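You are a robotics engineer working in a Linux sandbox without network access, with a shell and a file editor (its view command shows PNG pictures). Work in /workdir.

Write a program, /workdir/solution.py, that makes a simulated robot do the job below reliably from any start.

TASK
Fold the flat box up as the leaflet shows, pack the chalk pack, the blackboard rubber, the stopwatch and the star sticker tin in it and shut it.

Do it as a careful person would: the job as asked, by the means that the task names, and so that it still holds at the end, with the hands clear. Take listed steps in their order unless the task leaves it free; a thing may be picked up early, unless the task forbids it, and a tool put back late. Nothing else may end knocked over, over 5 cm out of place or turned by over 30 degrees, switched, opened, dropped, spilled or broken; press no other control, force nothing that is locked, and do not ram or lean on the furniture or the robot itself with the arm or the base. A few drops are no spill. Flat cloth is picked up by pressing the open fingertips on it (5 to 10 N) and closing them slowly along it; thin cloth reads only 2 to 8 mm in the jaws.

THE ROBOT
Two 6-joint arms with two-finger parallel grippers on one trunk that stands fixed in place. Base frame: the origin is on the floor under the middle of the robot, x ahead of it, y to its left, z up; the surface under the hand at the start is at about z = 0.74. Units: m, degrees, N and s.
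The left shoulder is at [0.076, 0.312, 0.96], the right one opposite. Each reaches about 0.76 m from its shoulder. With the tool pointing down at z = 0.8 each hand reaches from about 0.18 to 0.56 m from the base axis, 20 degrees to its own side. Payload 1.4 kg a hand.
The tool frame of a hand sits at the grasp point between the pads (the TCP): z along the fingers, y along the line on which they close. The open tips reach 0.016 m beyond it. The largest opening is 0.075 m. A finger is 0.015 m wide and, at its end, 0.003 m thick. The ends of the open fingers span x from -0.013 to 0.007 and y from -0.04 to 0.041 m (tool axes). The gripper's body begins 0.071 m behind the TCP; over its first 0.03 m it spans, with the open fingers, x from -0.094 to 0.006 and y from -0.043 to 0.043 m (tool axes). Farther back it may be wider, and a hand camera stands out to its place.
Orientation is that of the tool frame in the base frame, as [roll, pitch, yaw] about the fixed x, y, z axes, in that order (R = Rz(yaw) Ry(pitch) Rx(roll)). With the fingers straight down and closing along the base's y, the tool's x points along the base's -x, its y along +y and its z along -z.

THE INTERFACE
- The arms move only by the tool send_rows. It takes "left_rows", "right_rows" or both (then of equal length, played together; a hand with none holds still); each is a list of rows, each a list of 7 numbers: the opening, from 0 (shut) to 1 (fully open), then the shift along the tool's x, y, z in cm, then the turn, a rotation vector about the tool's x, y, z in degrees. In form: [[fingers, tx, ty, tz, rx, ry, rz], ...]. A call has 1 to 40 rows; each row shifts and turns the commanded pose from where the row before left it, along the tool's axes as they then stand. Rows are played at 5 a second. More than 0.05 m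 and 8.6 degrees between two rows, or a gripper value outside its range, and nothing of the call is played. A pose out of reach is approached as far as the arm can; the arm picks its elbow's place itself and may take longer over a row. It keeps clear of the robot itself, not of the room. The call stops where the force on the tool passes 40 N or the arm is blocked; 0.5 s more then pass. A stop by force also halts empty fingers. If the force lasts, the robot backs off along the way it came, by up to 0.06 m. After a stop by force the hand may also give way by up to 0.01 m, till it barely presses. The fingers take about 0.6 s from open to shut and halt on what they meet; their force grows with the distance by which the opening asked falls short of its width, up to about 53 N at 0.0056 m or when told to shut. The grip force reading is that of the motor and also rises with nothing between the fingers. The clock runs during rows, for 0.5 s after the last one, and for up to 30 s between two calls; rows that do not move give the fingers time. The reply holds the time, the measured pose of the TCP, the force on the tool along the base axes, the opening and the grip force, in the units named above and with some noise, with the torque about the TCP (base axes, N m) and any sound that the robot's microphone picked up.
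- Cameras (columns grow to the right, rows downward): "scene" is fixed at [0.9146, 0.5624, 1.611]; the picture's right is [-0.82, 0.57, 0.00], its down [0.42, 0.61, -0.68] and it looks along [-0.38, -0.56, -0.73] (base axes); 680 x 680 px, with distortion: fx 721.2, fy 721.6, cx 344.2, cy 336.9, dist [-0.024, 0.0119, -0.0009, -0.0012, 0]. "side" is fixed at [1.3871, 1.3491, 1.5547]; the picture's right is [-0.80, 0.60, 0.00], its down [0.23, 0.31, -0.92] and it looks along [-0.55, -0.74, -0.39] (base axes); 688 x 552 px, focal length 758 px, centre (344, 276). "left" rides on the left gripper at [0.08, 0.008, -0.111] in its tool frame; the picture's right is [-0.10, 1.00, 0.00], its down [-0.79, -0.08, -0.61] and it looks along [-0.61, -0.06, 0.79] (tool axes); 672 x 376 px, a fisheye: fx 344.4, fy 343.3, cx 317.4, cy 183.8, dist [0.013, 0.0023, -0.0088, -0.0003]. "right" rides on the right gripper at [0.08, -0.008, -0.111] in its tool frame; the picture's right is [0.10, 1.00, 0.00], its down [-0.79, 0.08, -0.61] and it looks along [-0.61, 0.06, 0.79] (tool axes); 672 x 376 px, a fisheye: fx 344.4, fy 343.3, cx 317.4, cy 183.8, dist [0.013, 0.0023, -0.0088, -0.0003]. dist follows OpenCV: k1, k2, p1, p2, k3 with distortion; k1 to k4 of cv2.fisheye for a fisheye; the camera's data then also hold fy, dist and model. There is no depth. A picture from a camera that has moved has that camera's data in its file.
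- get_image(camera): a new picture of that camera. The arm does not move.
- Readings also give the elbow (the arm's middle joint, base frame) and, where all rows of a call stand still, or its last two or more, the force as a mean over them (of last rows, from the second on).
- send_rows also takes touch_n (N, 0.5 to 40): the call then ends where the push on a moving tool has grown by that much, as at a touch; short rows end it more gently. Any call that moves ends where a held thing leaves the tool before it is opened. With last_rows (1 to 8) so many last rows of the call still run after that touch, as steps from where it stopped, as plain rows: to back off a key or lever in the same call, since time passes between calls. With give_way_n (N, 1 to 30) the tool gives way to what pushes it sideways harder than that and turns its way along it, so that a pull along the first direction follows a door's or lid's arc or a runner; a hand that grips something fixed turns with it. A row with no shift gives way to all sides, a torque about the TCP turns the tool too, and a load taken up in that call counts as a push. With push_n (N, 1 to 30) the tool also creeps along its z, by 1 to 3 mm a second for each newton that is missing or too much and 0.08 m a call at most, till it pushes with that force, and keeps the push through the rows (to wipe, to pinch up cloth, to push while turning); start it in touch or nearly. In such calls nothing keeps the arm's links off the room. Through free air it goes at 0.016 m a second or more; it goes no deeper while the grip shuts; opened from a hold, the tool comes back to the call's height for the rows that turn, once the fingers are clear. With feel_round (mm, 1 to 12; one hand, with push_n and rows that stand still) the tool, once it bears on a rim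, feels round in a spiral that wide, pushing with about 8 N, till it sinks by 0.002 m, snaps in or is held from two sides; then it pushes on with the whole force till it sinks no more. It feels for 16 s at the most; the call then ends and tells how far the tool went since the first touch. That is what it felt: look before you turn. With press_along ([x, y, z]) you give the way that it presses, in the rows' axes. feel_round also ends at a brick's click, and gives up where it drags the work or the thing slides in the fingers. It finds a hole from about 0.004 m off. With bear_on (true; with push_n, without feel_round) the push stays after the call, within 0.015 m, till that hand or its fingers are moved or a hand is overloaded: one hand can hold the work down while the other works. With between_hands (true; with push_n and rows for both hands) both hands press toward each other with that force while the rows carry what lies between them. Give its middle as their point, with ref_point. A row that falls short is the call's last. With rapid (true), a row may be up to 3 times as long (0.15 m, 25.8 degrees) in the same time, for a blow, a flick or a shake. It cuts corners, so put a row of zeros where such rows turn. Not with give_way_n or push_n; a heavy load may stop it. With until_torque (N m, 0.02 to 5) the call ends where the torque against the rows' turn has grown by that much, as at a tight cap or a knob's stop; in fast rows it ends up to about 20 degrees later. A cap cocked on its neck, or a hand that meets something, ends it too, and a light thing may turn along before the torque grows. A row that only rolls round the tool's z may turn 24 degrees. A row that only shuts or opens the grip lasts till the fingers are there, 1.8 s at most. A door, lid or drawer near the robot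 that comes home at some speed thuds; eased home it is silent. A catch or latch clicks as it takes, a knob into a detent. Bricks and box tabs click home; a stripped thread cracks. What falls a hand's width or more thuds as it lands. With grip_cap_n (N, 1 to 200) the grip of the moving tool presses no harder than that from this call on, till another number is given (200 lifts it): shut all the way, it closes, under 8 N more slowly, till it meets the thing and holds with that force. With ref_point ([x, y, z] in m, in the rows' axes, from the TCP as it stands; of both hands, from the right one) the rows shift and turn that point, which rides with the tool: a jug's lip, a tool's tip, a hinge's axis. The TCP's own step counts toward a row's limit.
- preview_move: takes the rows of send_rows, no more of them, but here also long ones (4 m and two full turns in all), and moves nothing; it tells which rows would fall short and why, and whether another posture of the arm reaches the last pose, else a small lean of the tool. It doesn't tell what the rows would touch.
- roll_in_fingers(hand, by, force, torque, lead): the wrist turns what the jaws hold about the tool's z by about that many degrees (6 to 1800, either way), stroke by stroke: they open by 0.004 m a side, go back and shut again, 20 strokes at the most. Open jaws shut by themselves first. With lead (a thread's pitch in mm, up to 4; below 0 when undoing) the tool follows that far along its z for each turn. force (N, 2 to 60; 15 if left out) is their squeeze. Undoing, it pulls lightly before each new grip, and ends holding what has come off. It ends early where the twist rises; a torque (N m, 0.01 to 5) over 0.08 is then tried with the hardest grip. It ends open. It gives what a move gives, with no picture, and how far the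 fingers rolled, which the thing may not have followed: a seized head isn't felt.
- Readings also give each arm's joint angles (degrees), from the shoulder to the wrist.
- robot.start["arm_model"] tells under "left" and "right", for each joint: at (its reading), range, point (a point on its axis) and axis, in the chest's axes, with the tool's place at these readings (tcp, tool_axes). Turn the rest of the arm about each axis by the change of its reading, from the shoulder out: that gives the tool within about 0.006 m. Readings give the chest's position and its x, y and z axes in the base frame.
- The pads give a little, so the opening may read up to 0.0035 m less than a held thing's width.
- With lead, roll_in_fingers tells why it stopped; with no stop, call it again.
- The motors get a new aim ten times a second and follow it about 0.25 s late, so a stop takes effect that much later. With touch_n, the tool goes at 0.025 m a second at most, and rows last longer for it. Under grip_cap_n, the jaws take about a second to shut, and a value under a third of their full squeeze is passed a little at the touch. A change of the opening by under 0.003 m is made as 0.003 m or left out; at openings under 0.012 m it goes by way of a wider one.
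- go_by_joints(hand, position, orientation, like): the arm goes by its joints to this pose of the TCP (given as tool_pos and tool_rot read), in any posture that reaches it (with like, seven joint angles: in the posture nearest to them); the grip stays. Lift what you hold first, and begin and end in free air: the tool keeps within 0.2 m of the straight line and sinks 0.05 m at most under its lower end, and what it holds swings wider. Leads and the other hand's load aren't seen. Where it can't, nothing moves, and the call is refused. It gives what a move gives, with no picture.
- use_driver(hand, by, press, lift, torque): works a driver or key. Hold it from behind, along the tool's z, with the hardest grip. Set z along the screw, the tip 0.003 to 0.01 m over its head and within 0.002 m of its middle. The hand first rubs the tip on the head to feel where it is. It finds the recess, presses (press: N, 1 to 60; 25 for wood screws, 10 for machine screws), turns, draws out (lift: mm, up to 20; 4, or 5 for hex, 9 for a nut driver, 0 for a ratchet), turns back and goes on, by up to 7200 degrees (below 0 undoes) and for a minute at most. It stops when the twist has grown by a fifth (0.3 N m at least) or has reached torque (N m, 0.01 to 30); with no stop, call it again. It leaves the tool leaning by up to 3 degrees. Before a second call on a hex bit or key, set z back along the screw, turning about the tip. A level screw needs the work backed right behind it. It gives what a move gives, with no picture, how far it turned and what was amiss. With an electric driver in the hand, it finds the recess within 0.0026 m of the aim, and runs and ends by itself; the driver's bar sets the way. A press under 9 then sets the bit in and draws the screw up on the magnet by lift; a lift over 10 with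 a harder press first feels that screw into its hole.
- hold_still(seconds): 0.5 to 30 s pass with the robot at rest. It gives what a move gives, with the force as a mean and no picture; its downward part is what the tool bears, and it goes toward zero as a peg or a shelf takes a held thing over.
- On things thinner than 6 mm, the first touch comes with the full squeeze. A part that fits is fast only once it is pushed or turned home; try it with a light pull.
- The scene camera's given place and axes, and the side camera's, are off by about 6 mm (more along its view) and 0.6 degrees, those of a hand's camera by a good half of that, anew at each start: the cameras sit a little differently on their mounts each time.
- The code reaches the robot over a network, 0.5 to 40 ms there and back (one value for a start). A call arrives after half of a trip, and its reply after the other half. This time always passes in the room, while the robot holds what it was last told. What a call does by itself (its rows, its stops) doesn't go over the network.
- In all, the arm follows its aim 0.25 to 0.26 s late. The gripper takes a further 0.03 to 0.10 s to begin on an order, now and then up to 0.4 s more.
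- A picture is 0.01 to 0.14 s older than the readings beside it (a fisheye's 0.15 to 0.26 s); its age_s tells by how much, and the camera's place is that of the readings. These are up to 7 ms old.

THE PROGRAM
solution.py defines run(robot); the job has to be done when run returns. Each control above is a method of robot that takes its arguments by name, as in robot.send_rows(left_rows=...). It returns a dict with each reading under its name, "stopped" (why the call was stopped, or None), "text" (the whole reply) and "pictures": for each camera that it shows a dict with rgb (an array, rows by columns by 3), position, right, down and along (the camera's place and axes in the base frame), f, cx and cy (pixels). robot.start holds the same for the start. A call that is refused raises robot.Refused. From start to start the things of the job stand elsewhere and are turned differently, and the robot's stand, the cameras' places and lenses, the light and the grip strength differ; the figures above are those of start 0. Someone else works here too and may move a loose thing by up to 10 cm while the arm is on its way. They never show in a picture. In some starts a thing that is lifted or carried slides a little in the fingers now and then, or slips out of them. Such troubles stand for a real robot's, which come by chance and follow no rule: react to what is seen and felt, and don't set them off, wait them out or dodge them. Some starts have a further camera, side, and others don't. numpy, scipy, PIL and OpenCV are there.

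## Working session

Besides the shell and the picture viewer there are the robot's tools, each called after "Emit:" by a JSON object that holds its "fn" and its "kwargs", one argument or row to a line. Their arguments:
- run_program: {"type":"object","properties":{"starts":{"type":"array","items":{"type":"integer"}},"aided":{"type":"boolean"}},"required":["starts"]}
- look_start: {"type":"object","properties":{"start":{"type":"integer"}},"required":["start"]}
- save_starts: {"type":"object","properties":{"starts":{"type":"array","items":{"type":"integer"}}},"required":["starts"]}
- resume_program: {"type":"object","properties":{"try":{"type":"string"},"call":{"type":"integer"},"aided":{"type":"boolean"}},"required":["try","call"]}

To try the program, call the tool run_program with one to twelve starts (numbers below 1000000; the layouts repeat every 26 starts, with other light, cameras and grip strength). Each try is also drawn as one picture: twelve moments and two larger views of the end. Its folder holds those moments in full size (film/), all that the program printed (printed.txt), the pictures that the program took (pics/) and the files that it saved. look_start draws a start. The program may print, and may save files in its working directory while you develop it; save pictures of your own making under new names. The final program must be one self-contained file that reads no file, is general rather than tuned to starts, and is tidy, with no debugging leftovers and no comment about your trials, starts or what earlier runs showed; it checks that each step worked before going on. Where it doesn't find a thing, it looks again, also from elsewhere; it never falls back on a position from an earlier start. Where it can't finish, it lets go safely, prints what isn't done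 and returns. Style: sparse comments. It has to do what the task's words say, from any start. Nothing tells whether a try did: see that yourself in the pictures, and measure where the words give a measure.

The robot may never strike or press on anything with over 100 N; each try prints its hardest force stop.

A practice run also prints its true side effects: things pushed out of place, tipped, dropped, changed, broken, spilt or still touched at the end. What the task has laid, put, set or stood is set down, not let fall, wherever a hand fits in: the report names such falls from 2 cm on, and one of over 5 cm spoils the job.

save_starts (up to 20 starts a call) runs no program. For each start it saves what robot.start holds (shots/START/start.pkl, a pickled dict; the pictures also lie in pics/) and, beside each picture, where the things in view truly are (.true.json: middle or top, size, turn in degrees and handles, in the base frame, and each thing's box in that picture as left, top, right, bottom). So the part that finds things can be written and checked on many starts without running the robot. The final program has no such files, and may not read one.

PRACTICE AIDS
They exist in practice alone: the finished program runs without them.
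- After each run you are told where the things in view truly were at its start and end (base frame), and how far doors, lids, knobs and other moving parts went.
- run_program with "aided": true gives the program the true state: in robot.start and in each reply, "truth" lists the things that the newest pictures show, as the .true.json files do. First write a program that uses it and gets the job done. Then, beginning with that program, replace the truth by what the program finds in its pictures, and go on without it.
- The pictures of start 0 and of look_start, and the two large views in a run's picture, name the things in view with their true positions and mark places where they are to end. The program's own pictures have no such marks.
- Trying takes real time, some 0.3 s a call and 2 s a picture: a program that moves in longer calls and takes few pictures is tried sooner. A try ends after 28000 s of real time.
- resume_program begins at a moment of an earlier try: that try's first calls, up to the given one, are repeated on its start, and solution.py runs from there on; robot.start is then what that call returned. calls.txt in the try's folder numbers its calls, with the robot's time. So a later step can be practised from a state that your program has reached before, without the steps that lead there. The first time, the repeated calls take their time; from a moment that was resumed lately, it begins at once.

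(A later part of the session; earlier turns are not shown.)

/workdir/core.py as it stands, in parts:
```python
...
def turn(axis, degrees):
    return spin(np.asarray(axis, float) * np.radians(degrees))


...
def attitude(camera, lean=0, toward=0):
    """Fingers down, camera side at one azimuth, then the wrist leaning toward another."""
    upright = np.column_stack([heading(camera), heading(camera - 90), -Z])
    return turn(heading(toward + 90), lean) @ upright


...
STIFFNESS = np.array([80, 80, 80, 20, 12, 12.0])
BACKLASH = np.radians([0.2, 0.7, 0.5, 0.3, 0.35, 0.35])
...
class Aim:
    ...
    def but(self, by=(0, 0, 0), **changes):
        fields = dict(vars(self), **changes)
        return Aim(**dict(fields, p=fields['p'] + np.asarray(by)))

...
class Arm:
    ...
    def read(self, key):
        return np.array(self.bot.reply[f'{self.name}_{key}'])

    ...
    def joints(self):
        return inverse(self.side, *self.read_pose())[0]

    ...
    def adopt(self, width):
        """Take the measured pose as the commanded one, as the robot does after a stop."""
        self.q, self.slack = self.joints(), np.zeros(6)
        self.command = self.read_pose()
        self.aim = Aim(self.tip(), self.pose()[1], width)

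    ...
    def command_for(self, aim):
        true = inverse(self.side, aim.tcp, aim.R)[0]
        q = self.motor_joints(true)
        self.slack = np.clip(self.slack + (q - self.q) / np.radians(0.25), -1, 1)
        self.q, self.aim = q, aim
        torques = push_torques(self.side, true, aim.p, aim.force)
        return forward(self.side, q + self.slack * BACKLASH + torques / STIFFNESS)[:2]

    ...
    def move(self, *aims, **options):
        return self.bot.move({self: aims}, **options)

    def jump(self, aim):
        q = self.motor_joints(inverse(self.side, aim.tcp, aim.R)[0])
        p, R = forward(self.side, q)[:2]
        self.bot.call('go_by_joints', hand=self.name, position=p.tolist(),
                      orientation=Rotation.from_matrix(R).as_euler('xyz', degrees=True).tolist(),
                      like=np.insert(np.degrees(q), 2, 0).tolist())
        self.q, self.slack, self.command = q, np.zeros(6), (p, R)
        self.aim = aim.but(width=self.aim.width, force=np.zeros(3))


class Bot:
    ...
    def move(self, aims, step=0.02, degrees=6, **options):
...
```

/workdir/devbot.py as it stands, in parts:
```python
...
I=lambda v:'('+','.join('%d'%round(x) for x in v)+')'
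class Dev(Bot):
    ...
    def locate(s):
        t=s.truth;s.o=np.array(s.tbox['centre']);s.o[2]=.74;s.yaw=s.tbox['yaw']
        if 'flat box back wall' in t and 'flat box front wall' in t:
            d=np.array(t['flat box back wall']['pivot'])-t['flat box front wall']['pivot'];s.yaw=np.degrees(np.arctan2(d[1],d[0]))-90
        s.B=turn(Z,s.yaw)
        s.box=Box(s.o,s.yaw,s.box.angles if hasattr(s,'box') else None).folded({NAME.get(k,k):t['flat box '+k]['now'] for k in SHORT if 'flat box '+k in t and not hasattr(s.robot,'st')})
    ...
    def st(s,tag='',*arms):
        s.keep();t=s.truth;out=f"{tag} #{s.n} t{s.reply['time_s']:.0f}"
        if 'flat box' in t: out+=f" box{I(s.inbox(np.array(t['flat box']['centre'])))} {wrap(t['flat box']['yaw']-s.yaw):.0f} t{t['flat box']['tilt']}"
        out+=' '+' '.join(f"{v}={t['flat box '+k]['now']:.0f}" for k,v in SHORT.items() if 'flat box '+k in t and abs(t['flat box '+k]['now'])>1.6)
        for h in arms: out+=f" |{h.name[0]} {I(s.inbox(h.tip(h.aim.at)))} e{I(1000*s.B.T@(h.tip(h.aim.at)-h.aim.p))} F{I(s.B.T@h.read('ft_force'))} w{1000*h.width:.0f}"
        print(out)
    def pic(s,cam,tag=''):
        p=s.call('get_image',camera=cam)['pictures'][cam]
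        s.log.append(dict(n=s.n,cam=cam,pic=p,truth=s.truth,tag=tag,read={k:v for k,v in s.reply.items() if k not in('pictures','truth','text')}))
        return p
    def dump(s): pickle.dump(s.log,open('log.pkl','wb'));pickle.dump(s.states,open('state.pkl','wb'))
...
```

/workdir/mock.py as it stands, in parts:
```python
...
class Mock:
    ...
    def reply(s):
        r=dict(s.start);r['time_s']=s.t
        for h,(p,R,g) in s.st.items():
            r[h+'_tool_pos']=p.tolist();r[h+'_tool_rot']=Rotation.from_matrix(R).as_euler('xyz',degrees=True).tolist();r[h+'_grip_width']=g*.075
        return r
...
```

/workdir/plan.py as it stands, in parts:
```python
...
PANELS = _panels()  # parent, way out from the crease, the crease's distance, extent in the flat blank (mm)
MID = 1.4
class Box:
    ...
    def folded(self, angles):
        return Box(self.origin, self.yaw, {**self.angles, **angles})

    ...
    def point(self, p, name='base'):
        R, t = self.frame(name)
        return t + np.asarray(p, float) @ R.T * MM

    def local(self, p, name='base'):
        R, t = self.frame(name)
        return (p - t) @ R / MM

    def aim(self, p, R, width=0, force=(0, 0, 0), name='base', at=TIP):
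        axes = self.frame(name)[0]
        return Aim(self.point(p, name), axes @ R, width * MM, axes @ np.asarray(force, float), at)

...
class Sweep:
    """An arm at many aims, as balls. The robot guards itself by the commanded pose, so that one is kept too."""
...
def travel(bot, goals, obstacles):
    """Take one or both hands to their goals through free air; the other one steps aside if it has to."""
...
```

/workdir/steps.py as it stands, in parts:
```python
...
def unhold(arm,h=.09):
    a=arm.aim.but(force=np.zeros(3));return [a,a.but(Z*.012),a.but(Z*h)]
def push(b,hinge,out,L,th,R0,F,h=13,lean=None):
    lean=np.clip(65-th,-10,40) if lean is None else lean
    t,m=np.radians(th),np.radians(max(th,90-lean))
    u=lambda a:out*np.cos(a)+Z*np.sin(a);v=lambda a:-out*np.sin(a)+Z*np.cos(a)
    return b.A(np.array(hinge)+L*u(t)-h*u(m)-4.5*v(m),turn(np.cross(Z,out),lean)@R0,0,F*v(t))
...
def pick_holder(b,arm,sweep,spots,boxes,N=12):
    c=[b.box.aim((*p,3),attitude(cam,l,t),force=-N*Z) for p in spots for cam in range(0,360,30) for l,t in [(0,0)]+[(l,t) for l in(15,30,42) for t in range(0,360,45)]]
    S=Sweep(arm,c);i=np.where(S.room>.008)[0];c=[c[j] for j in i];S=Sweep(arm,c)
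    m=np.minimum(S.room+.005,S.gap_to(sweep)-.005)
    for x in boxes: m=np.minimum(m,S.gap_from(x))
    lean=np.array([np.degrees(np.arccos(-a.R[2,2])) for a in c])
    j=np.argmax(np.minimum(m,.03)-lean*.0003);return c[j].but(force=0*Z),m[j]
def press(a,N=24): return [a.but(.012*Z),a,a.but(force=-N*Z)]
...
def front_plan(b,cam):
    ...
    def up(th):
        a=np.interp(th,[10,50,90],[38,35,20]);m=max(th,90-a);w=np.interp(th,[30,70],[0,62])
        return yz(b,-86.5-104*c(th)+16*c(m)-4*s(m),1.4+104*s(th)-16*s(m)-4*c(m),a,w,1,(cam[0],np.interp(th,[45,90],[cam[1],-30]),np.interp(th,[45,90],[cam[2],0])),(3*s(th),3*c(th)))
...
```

Emit:
{"fn": "resume_program", "kwargs": {
  "try": "027_start14",
  "call": 115,
  "aided": true
}}

```text
start 14: the program ran to its end; ended at 549 s after 90 calls; force stops 0; side effects: none; picture: runs/029_start14/film.png
truly, at the start (base frame, m): flat box middle [0.364, -0.112, 0.741], turned -132.0 degrees; chalk pack middle [0.488, 0.113, 0.754], turned 51.0 degrees; flat box inside top [0.366, -0.113, 0.743], turned -132.0 degrees; blackboard rubber middle [0.558, 0.051, 0.754], turned 44.0 degrees; stopwatch middle [0.563, 0.197, 0.753], turned 58.0 degrees; star sticker tin middle [0.633, 0.132, 0.753], turned 33.0 degrees; flat box front wall middle [0.282, -0.038, 0.741], turned to -0.0 degrees (shut 90.0, open 0.0); flat box right side middle [0.28, -0.206, 0.741], turned to 0.0 degrees (shut 90.0, open 0.0); flat box wall top middle [0.261, -0.019, 0.741], turned to -0.0 degrees (shut 90.0, open 0.0); flat box left front ear middle [0.365, 0.057, 0.741], turned to -0.0 degrees (shut 90.0, open 0.0); flat box right front ear middle [0.196, -0.131, 0.741], turned to -0.0 degrees (shut 90.0, open 0.0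); flat box inner wall middle [0.241, -0.001, 0.741], turned to -0.0 degrees (shut 90.0, open 0.0); flat box back wall middle [0.447, -0.187, 0.741], turned to -0.0 degrees (shut 90.0, open 0.0); flat box left side middle [0.449, -0.018, 0.741], turned to 0.0 degrees (shut 90.0, open 0.0); flat box right back ear middle [0.362, -0.28, 0.741], turned to 0.0 degrees (shut 90.0, open 0.0); desk things tray middle [0.558, 0.119, 0.746], turned 48.0 degrees
truly, at the end (base frame, m): flat box middle [0.377, -0.149, 0.742], turned -133.0 degrees; chalk pack middle [0.488, 0.113, 0.754], turned 51.0 degrees; flat box inside top [0.379, -0.15, 0.743], turned -133.0 degrees; blackboard rubber middle [0.558, 0.051, 0.754], turned 44.0 degrees; stopwatch middle [0.563, 0.197, 0.753], turned 58.0 degrees; star sticker tin middle [0.633, 0.132, 0.753], turned 33.0 degrees; flat box left front ear middle [0.365, -0.03, 0.772], turned to 77.1 degrees (shut 90.0, open 0.0); flat box right side middle [0.306, -0.226, 0.766], turned to 81.7 degrees (shut 90.0, open 0.0); flat box front wall middle [0.295, -0.074, 0.742], turned to 0.0 degrees (shut 90.0, open 0.0); flat box right back ear middle [0.39, -0.267, 0.77], turned to 78.5 degrees (shut 90.0, open 0.0); flat box wall top middle [0.275, -0.055, 0.742], turned to 0.7 degrees (shut 90.0, open 0.0); flat box right front ear middle [0.26, -0.146, 0.77], turned to 79.3 degrees (shut 90.0, open 0.0); flat box inner wall middle [0.255, -0.036, 0.742], turned to 0.9 degrees (shut 90.0, open 0.0); flat box left side middle [0.45, -0.07, 0.765], turned to 76.3 degrees (shut 90.0, open 0.0); flat box back wall middle [0.459, -0.224, 0.742], turned to 0.0 degrees (shut 90.0, open 0.0); flat box left back ear middle [0.498, -0.149, 0.772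], turned to 78.9 degrees (shut 90.0, open 0.0)
truly, parts that move: flat box front wall turns from 90 (shut) to 0 (open) degrees: -0 at the start, -1.1 to 2.8 on the way, 0 at the end; flat box right side turns from 90 (shut) to 0 (open) degrees: 0 at the start, 0 to 89.6 on the way, 81.7 at the end; flat box wall top turns from 90 (shut) to 0 (open) degrees: -0 at the start, -0.1 to 0.8 on the way, 0.7 at the end; flat box left front ear turns from 90 (shut) to 0 (open) degrees: -0 at the start, -0.5 to 129.7 on the way, 77.1 at the end; flat box right front ear turns from 90 (shut) to 0 (open) degrees: -0 at the start, -0 to 79.5 on the way, 79.3 at the end; flat box inner wall turns from 90 (shut) to 0 (open) degrees: -0 at the start, -0 to 1 on the way, 0.9 at the end; flat box back wall turns from 90 (shut) to 0 (open) degrees: -0 at the start, -12.4 to 3.6 on the way, 0 at the end; flat box left side turns from 90 (shut) to 0 (open) degrees: 0 at the start, 0 to 89.4 on the way, 76.3 at the end
left front ear ('left', 1, 0.0, 80, 24) 110 (-65,170,3) 32
top #125 t371 box(1,-1,4) -0 t1 Ls=78 LF=109 RF=79 |l (-62,-70,29) e(5,-1,-7) F(1,1,-2) w2 |r (-62,170,1) e(3,0,-2) F(-3,3,10) w0
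off #129 t377 box(0,0,1) -0 t0 Ls=77 LF=55 RF=79 B=2
left front ear ('left', -1, 62.699999999999996, 90, 21) 135 (-65,170,3) 32
top #139 t394 box(3,-8,6) 2 t3 Ls=78 LF=129 RF=79 F=3 B=-12 lid=10 |l (-78,-74,19) e(6,-8,-11) F(-1,-12,-3) w3 |r (-64,164,2) e(1,-6,-1) F(-1,0,9) w0
off #144 t422 box(0,0,2) -0 t0 Ls=76 LF=77 RF=79
right back ear ('right', -1, 0.0, 90, 61) 135 (-65,-165,3) 34
top #154 t444 box(-1,0,2) 1 t0 Ls=76 Rs=89 LF=77 RF=79 RB=133 |r (80,65,37) e(-3,0,7) F(-3,2,0) w2 |l (-64,-170,0) e(1,-5,-3) F(-1,-2,13) w0
off #159 t472 box(0,0,2) 0 t0 Rs=82 LF=77 RF=79 RB=78
left back ear ('right', 1, 15.0, 90, 27) 135 (-65,-165,3) 34
top #169 t490 box(-1,1,2) 0 t0 Ls=89 Rs=82 LF=77 RF=79 LB=135 RB=78 |r (-69,52,37) e(3,-2,7) F(-4,2,1) w2 |l (-66,-172,0) e(-1,-7,-3) F(0,-1,12) w0
off #174 t518 box(0,0,2) -0 t0 Ls=77 LF=77 LB=79 RB=78
(65,25,3) 27
down #181 t526 box(0,0,1) -0 t0 Ls=77 Rs=82 LF=77 RF=79 LB=79 RB=78 |l (-85,-206,1) e(2,-8,1) F(1,-3,7) w40 |r (68,27,2) e(3,2,-1) F(0,-1,14) w0
butt #183 t528 box(-1,2,1) -1 t0 Ls=77 Rs=82 LF=77 RF=79 LB=79 RB=78 |l (-90,-183,1) e(-3,8,1) F(1,-11,3) w40
lift #185 t530 box(0,4,1) -2 t0 Ls=77 Rs=82 LF=77 RF=79 LB=79 RB=78 |l (-91,-130,63) e(-4,31,-11) F(0,-4,1) w40
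lower #187 t531 box(0,4,1) -2 t0 Ls=77 Rs=82 LF=77 RF=79 LB=79 RB=78 |l (-85,-199,37) e(2,-3,-2) F(-1,6,-1) w40
hook #189 t534 box(0,4,1) -2 t0 Ls=77 Rs=82 LF=77 RF=79 LB=79 RB=78 |l (-86,-186,1) e(1,-8,-3) F(-1,-9,9) w0
up #191 t537 box(0,4,1) -2 t0 Ls=77 Rs=82 LF=77 RF=79 LB=79 RB=78 |l (-31,-78,97) e(-1,12,8) F(-2,-4,0) w62
over #193 t540 box(0,4,1) -2 t0 Ls=77 Rs=82 LF=77 RF=79 LB=79 RB=78 |l (-36,-73,23) e(-6,-27,-35) F(0,-4,1) w52
over2 #195 t541 box(0,4,1) -2 t0 Ls=77 Rs=82 LF=77 RF=79 LB=79 RB=78 |l (-31,-64,16) e(-1,-10,-10) F(0,-5,1) w35
in #197 t543 box(0,4,1) -2 t0 Ls=77 Rs=82 LF=77 RF=79 LB=79 RB=78 |l (-29,-80,12) e(1,-4,-3) F(0,-7,1) w13
pinch #199 t544 box(0,4,1) -2 t0 Ls=76 Rs=82 LF=85 RF=79 LB=79 RB=78 |l (-27,-77,13) e(3,-2,-2) F(-1,-4,0) w1
off #201 t546 box(0,3,1) -2 t0 Ls=76 Rs=82 LF=77 RF=79 LB=79 RB=78 |l (-28,-87,85) e(2,-4,-5) F(-1,-3,-3) w30
```

```bash
cd /workdir
cat >> steps.py <<'E'
def about(aim,p,axis,deg):
    Q=turn(axis,deg);return aim.but(p=p+Q@(aim.p-p),R=Q@aim.R)
def crease_front(b,top=50):
    L,R=b.left,b.right;box=b.box;c=[];piv=box.point((0,-86.5,MID));ax=box.R@X
    for cam in(-90,90):
        for lean in(0,15,25):
          for y in(20,50):
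            g=box.aim((101.5,y,26),attitude(cam,lean,90));path=[about(g,piv,ax,a) for a in np.linspace(0,top,11)];S=Sweep(R,[g.but(.06*Z,width=.04)]+path[::2])
            if S.room.min()<.005: continue
            h,m=pick_holder(b,L,S,[(x,-116) for x in(-50,-20,10)],[box],20);c.append((min(m,S.room.min()),g,path,h,(cam,lean,y)))
    m,g,path,h,info=max(c,key=lambda x:x[0]);print(info,round(m*1000),I(box.local(h.p)))
    travel(b,{R:g.but(.06*Z,width=.04),L:h.but(.08*Z)},[box])
    b.move({L:press(h,20),R:[g.but(width=.04)]},step=.012);R.move(*[g.but(width=w) for w in(.03,.015,0,0,0)]);b.st('grip',L,R)
    R.move(*path);b.st('tipped',L,R);R.move(*path[:3:-1]);L.move(*unhold(L)[:1],h.but(.02*Z),h.but(.07*Z-.04*box.R@Y));R.move(*path[3::-1]);b.st('back',R)
    R.move(*[g.but(width=w) for w in(.01,.02,.03,.03)],g.but(.06*Z,width=.03));b.locate();b.st('free')
def fold_front(b):
    L,R=b.left,b.right;best=[];t0=b.box.angles['front'] or 24
    for cam in[(c,x,t) for c in(0,180) for x in(-30,-60) for t in(0,15)]:
        P=front_plan(b,cam);P['up']=[a for a,t in zip(P['up'],range(15,91,5)) if t>t0-5];s=P['up'][0]
        P=dict(down=[s.but(b.box.R@[0,-.025,.05]),s.but(b.box.R@[0,-.025,0])],**{k:P[k] for k in('up','over','over2','in','pinch','off')})
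        S=Sweep(L,sum(P.values(),[]));best.append((min(S.room.min(),.015)-cam[2]*.0003,P,cam))
    m,P,cam=max(best,key=lambda x:x[0]);S=Sweep(L,sum(P.values(),[])[::3]);print(cam,m)
    h,m=pick_holder(b,R,S,[(x,y) for x in(-30,0,30,65) for y in(0,25,50)],[b.box]);print(I(b.box.local(h.p)),round(m*1000))
    travel(b,{L:P['down'][0],R:h.but(.08*Z)},[b.box])
    b.move({R:press(h,18),L:P['down']},step=.012);b.st('down',L,R)
    for k in list(P)[1:]:
        L.move(*P[k],step=.02,degrees=8);b.st(k,L)
        print(*[l for l in b.reply['text'].split('\n') if 'click' in l or 'sound' in l],end='')
    R.move(*unhold(R));b.st('done')
E
sed -i 's/a=np.interp(th,\[10,50,90\],\[38,35,20\])/a=np.interp(th,[10,50,90],[28,28,20])/' steps.py
cat > e8.py <<'E'
def run(robot):
    b=Dev(robot,14,174,'029_start14');L,R=b.left,b.right;A=b.A
    try:
        b.box=b.box.folded({'left side':77,'right side':81,**{k:79 for k in PANELS if 'ear' in k}})
        crease_front(b);fold_front(b);b.pic('scene');b.pic('left')
    finally: b.dump()
E
cat core.py plan.py devbot.py steps.py e8.py > solution.py; time python3 mock.py 14 .38 -.152 -133
```

```text
(-90, 15, 20) 26 (10,-116,3)
grip; tipped; back; free; (0, -30, 0) 0.008024767961320834
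(65,25,3) 27
down; up; over; over2; in; pinch; off; done; MOCK END 45.89999999999999
real	0m2.616s
user	0m1.536s
sys	0m0.536s
```

Emit:
{"fn": "resume_program", "kwargs": {
  "try": "029_start14",
  "call": 174,
  "aided": true
}}

```text
start 14: the program ran to its end; ended at 575 s after 40 calls; force stops 0; side effects: none; picture: runs/030_start14/film.png
truly, at the start (base frame, m): flat box middle [0.364, -0.112, 0.741], turned -132.0 degrees; chalk pack middle [0.488, 0.113, 0.754], turned 51.0 degrees; flat box inside top [0.366, -0.113, 0.743], turned -132.0 degrees; blackboard rubber middle [0.558, 0.051, 0.754], turned 44.0 degrees; stopwatch middle [0.563, 0.197, 0.753], turned 58.0 degrees; star sticker tin middle [0.633, 0.132, 0.753], turned 33.0 degrees; flat box front wall middle [0.282, -0.038, 0.741], turned to -0.0 degrees (shut 90.0, open 0.0); flat box right side middle [0.28, -0.206, 0.741], turned to 0.0 degrees (shut 90.0, open 0.0); flat box wall top middle [0.261, -0.019, 0.741], turned to -0.0 degrees (shut 90.0, open 0.0); flat box left front ear middle [0.365, 0.057, 0.741], turned to -0.0 degrees (shut 90.0, open 0.0); flat box right front ear middle [0.196, -0.131, 0.741], turned to -0.0 degrees (shut 90.0, open 0.0); flat box inner wall middle [0.241, -0.001, 0.741], turned to -0.0 degrees (shut 90.0, open 0.0); flat box back wall middle [0.447, -0.187, 0.741], turned to -0.0 degrees (shut 90.0, open 0.0); flat box left side middle [0.449, -0.018, 0.741], turned to 0.0 degrees (shut 90.0, open 0.0); flat box right back ear middle [0.362, -0.28, 0.741], turned to 0.0 degrees (shut 90.0, open 0.0); desk things tray middle [0.558, 0.119, 0.746], turned 48.0 degrees
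truly, at the end (base frame, m): flat box middle [0.383, -0.14, 0.742], turned -131.0 degrees; chalk pack middle [0.488, 0.113, 0.754], turned 51.0 degrees; flat box inside top [0.384, -0.141, 0.743], turned -131.0 degrees; blackboard rubber middle [0.558, 0.051, 0.754], turned 44.0 degrees; stopwatch middle [0.563, 0.197, 0.753], turned 58.0 degrees; star sticker tin middle [0.633, 0.132, 0.753], turned 33.0 degrees; flat box left front ear middle [0.367, -0.021, 0.772], turned to 77.1 degrees (shut 90.0, open 0.0); flat box right side middle [0.314, -0.22, 0.766], turned to 81.7 degrees (shut 90.0, open 0.0); flat box right back ear middle [0.399, -0.258, 0.77], turned to 78.5 degrees (shut 90.0, open 0.0); flat box front wall middle [0.299, -0.069, 0.75], turned to 19.2 degrees (shut 90.0, open 0.0); flat box wall top middle [0.279, -0.051, 0.759], turned to 0.5 degrees (shut 90.0, open 0.0); flat box inner wall middle [0.26, -0.035, 0.768], turned to 0.2 degrees (shut 90.0, open 0.0); flat box right front ear middle [0.265, -0.141, 0.77], turned to 79.3 degrees (shut 90.0, open 0.0); flat box left side middle [0.453, -0.059, 0.765], turned to 75.2 degrees (shut 90.0, open 0.0); flat box back wall middle [0.467, -0.213, 0.742], turned to 0.1 degrees (shut 90.0, open 0.0); flat box left back ear middle [0.503, -0.136, 0.772], turned to 78.9 degrees (shut 90.0, open 0.0)
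truly, parts that move: flat box front wall turns from 90 (shut) to 0 (open) degrees: -0 at the start, -1.1 to 48.5 on the way, 19.2 at the end; flat box right side turns from 90 (shut) to 0 (open) degrees: 0 at the start, 0 to 90.4 on the way, 81.7 at the end; flat box wall top turns from 90 (shut) to 0 (open) degrees: -0 at the start, -0.1 to 0.5 on the way, 0.5 at the end; flat box left front ear turns from 90 (shut) to 0 (open) degrees: -0 at the start, -0.5 to 129.7 on the way, 77.1 at the end; flat box right front ear turns from 90 (shut) to 0 (open) degrees: -0 at the start, -0 to 85.9 on the way, 79.3 at the end; flat box inner wall turns from 90 (shut) to 0 (open) degrees: -0 at the start, -0 to 0.7 on the way, 0.2 at the end; flat box back wall turns from 90 (shut) to 0 (open) degrees: -0 at the start, -12.4 to 3.6 on the way, 0.1 at the end; flat box left side turns from 90 (shut) to 0 (open) degrees: 0 at the start, 0 to 89.4 on the way, 75.2 at the end
(-90, 15, 50) 25 (-20,-116,3)
grip #182 t536 box(-1,-1,1) -0 t0 Ls=77 Rs=90 LF=77 RF=79 RB=78 |l (-21,-123,0) e(-1,-7,-3) F(1,2,20) w0 |r (103,49,33) e(2,-1,7) F(1,1,2) w2
tipped #184 t539 box(-1,-30,66) -0 t49 Ls=77 Rs=89 LF=76 RF=86 RB=78 F=48 B=-2 |l (-21,-123,0) e(-1,-7,-3) F(1,1,21) w0 |r (102,-23,126) e(0,-6,4) F(-4,1,-2) w2
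back #190 t544 box(-8,1,2) -0 t0 Rs=88 LF=76 RF=79 LB=79 RB=78 F=19 |r (97,51,35) e(-5,1,9) F(3,-4,0) w2
free #192 t547 box(0,0,2) -0 t0 Ls=77 Rs=82 LF=76 RF=79 RB=78 F=19
(0, -30, 0) 0.004067070724121947
(65,25,3) 27
down #198 t560 box(0,0,1) -0 t0 Ls=77 Rs=82 LF=76 RF=79 LB=79 RB=78 F=19 |l (-28,-189,39) e(2,16,18) F(1,-1,2) w0 |r (67,23,1) e(2,-2,-2) F(1,-1,12) w0
up #200 t564 box(0,0,1) -0 t0 Ls=77 Rs=82 LF=76 RF=79 LB=79 RB=78 F=19 |l (-31,-75,109) e(-1,15,20) F(0,-4,0) w62
over #202 t566 box(0,0,1) -0 t0 Ls=77 Rs=82 LF=76 RF=79 LB=79 RB=78 F=19 |l (-35,-68,36) e(-5,-22,-22) F(0,-1,1) w52
over2 #204 t568 box(0,0,1) -0 t0 Ls=76 Rs=82 LF=80 RF=79 LB=79 RB=78 F=19 |l (-31,-58,27) e(-1,-4,1) F(-1,-1,0) w36
in #206 t569 box(0,0,1) -0 t0 Ls=76 Rs=82 LF=88 RF=79 LB=79 RB=78 F=19 |l (-30,-73,24) e(0,2,9) F(-1,-9,0) w13
pinch #208 t571 box(0,0,1) -0 t0 Ls=75 Rs=82 LF=92 RF=79 LB=79 RB=78 F=19 |l (-31,-73,24) e(-1,2,9) F(1,-5,1) w1
off #210 t573 box(0,0,1) -0 t0 Ls=75 Rs=82 LF=77 RF=79 LB=79 RB=78 F=19 |l (-30,-82,97) e(0,1,7) F(0,-1,-2) w30
done #212 t575 box(0,0,2) -0 t0 Ls=75 Rs=82 LF=77 RF=79 LB=79 RB=78 F=19
```

```bash
cd /workdir
python3 - <<'E'
s=open('core.py').read()
s=s.replace("self.q, self.slack = self.joints(), np.zeros(6)","self.q, self.slack, self.bias = self.joints(), np.zeros(6), np.zeros(6)")
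s=s.replace("q + self.slack * BACKLASH + torques / STIFFNESS","q + self.slack * BACKLASH + self.bias + torques / STIFFNESS")
s=s.replace('''    def jump(self''','''    def follow(self, *aims, stride=2, most=8, **options):
        """Move in short calls, leaning against whatever holds the soft joints back, by up to `most` N."""
        cap = most * np.array([0.5, 0.5, 0.4, 0.25, 0.18, 0.06]) / STIFFNESS
        for i in range(0, len(aims), stride):
            if not self.move(*aims[i:i + stride], **options):
                return False
            self.bias = np.clip(self.bias + 0.7 * (self.q - self.joints()), -cap, cap)
        return True

    def relax(self):
        self.bias = np.zeros(6)

    def jump(self''')
open('core.py','w').write(s)
s=open('steps.py').read()
s=s.replace("s=P['up'][0]\n","s=P['up'][0].but(force=0*Z)\n")
s=s.replace("""        L.move(*P[k],step=.02,degrees=8);b.st(k,L)
        print(*[l for l in b.reply['text'].split('\\n') if 'click' in l or 'sound' in l],end='')
    R.move(*unhold(R));b.st('done')""","""        if k in('pinch','off'): L.relax();L.move(*P[k])
        else: L.follow(*P[k],stride=3 if k=='up' else 2,degrees=8)
        b.st(k,L)
        print(*[l for l in b.reply['text'].split('\\n') if 'click' in l or 'sound' in l],end='')
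    R.move(*unhold(R));b.st('done')""")
open('steps.py','w').write(s)
E
cat > e8.py <<'E'
def run(robot):
    b=Dev(robot,14,192,'030_start14');L,R=b.left,b.right;A=b.A
    try:
        b.box=b.box.folded({'left side':77,'right side':81,'front':19,**{k:79 for k in PANELS if 'ear' in k}})
        fold_front(b);b.pic('scene');b.pic('left')
    finally: b.dump()
E
cat core.py plan.py devbot.py steps.py e8.py > solution.py; time python3 mock.py 14 .383 -.14 -131
```

```text
(0, -60, 15) -0.0009117857282746511
(65,25,3) 27
down; up; over; over2; in; pinch; off; done; MOCK END 27.79999999999999
real	0m1.618s
user	0m1.069s
sys	0m0.476s
```

Emit:
{"fn": "resume_program", "kwargs": {
  "try": "030_start14",
  "call": 192,
  "aided": true
}}

```text
start 14: the program ran to its end; ended at 582 s after 46 calls; force stops 1, the hardest at 40 N; side effects: none; picture: runs/031_start14/film.png
truly, at the start (base frame, m): flat box middle [0.364, -0.112, 0.741], turned -132.0 degrees; chalk pack middle [0.488, 0.113, 0.754], turned 51.0 degrees; flat box inside top [0.366, -0.113, 0.743], turned -132.0 degrees; blackboard rubber middle [0.558, 0.051, 0.754], turned 44.0 degrees; stopwatch middle [0.563, 0.197, 0.753], turned 58.0 degrees; star sticker tin middle [0.633, 0.132, 0.753], turned 33.0 degrees; flat box front wall middle [0.282, -0.038, 0.741], turned to -0.0 degrees (shut 90.0, open 0.0); flat box right side middle [0.28, -0.206, 0.741], turned to 0.0 degrees (shut 90.0, open 0.0); flat box wall top middle [0.261, -0.019, 0.741], turned to -0.0 degrees (shut 90.0, open 0.0); flat box left front ear middle [0.365, 0.057, 0.741], turned to -0.0 degrees (shut 90.0, open 0.0); flat box right front ear middle [0.196, -0.131, 0.741], turned to -0.0 degrees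 (shut 90.0, open 0.0); flat box inner wall middle [0.241, -0.001, 0.741], turned to -0.0 degrees (shut 90.0, open 0.0); flat box back wall middle [0.447, -0.187, 0.741], turned to -0.0 degrees (shut 90.0, open 0.0); flat box left side middle [0.449, -0.018, 0.741], turned to 0.0 degrees (shut 90.0, open 0.0); flat box right back ear middle [0.362, -0.28, 0.741], turned to 0.0 degrees (shut 90.0, open 0.0); desk things tray middle [0.558, 0.119, 0.746], turned 48.0 degrees
truly, at the end (base frame, m): flat box middle [0.399, -0.158, 0.742], turned -134.0 degrees; chalk pack middle [0.488, 0.113, 0.754], turned 51.0 degrees; flat box inside top [0.401, -0.159, 0.743], turned -134.0 degrees; blackboard rubber middle [0.558, 0.051, 0.754], turned 44.0 degrees; stopwatch middle [0.563, 0.197, 0.753], turned 58.0 degrees; star sticker tin middle [0.633, 0.132, 0.753], turned 33.0 degrees; flat box wall top middle [0.301, -0.064, 0.759], turned to 0.9 degrees (shut 90.0, open 0.0); flat box right side middle [0.327, -0.234, 0.766], turned to 81.6 degrees (shut 90.0, open 0.0); flat box left front ear middle [0.387, -0.033, 0.771], turned to 65.1 degrees (shut 90.0, open 0.0); flat box inner wall middle [0.283, -0.046, 0.769], turned to 1.0 degrees (shut 90.0, open 0.0); flat box front wall middle [0.32, -0.082, 0.75], turned to 19.6 degrees (shut 90.0, open 0.0); flat box right back ear middle [0.409, -0.276, 0.77], turned to 78.5 degrees (shut 90.0, open 0.0); flat box right front ear middle [0.282, -0.152, 0.77], turned to 79.2 degrees (shut 90.0, open 0.0); flat box left side middle [0.474, -0.081, 0.766], turned to 76.9 degrees (shut 90.0, open 0.0); flat box back wall middle [0.48, -0.235, 0.742], turned to -0.0 degrees (shut 90.0, open 0.0); flat box left back ear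 middle [0.519, -0.161, 0.771], turned to 78.8 degrees (shut 90.0, open 0.0)
truly, parts that move: flat box front wall turns from 90 (shut) to 0 (open) degrees: -0 at the start, -0.5 to 48.5 on the way, 19.6 at the end; flat box right side turns from 90 (shut) to 0 (open) degrees: 0 at the start, 0 to 90.4 on the way, 81.6 at the end; flat box wall top turns from 90 (shut) to 0 (open) degrees: -0 at the start, -0 to 2.5 on the way, 0.9 at the end; flat box left front ear turns from 90 (shut) to 0 (open) degrees: -0 at the start, -0 to 77.1 on the way, 65.1 at the end; flat box right front ear turns from 90 (shut) to 0 (open) degrees: -0 at the start, -0 to 85.9 on the way, 79.2 at the end; flat box inner wall turns from 90 (shut) to 0 (open) degrees: -0 at the start, -0 to 2 on the way, 1 at the end; flat box back wall turns from 90 (shut) to 0 (open) degrees: -0 at the start, -2.3 to 0.2 on the way, -0 at the end; flat box left side turns from 90 (shut) to 0 (open) degrees: 0 at the start, 0 to 76.9 on the way, 76.9 at the end
(0, -60, 15) -0.0013193799382863742
(65,25,3) 27
  stopped 198 stopped in row 11 (right hand): the force on the tool passed its limit at 40 N (the readings are from after the stop); the commanded pose is now the measured one
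down #198 t560 box(1,-1,2) -0 t0 Ls=77 Rs=82 LF=76 RF=79 LB=79 RB=78 F=19 |l (-58,-213,15) e(0,0,0) F(1,0,0) w0 |r (68,26,3) e(0,0,0) F(0,0,1) w0
up #210 t566 box(3,24,2) -3 t0 Ls=77 Rs=82 LF=76 RF=79 LB=79 RB=78 F=20 |l (-31,-92,87) e(-1,-1,-2) F(-1,-4,-1) w62
over #220 t572 box(3,24,2) -3 t0 Ls=77 Rs=82 LF=76 RF=79 LB=79 RB=78 F=20 |l (-29,-59,47) e(1,-14,-10) F(0,-4,1) w52
over2 #226 t575 box(3,24,2) -3 t0 Ls=77 Rs=82 LF=76 RF=79 LB=79 RB=78 F=20 |l (-29,-47,35) e(1,7,9) F(0,-8,1) w36
in #230 t577 box(3,24,2) -3 t0 Ls=77 Rs=82 LF=72 RF=79 LB=79 RB=78 F=20 |l (-28,-71,19) e(2,4,5) F(-1,-7,0) w13
pinch #232 t578 box(3,24,2) -3 t0 Ls=77 Rs=82 LF=65 RF=79 LB=79 RB=78 F=20 |l (-29,-71,19) e(1,4,4) F(0,1,2) w0
off #234 t580 box(3,24,2) -3 t0 Ls=77 Rs=82 LF=65 RF=79 LB=79 RB=78 F=20 |l (-29,-85,87) e(1,-2,-3) F(0,0,-3) w30
done #236 t582 box(3,24,2) -3 t0 Ls=77 Rs=82 LF=65 RF=79 LB=79 RB=78 F=20
```

```bash
cd /workdir && ls
```

```text
a1.py
a2.py
a3.py
cal0.py
cal14.pkl
core.py
dev.py
devbot.py
e1.py
e2.py
e3.py
e4.py
e5.py
e6.py
e7.py
e8.py
fit0.py
fit1.py
fit14.pkl
fitcol.py
kin0.py
lib0.py
lib1.py
mock.py
pics
plan.py
runs
sheet.py
shots
solution.py
start0
steps.py
tl.py
v
```

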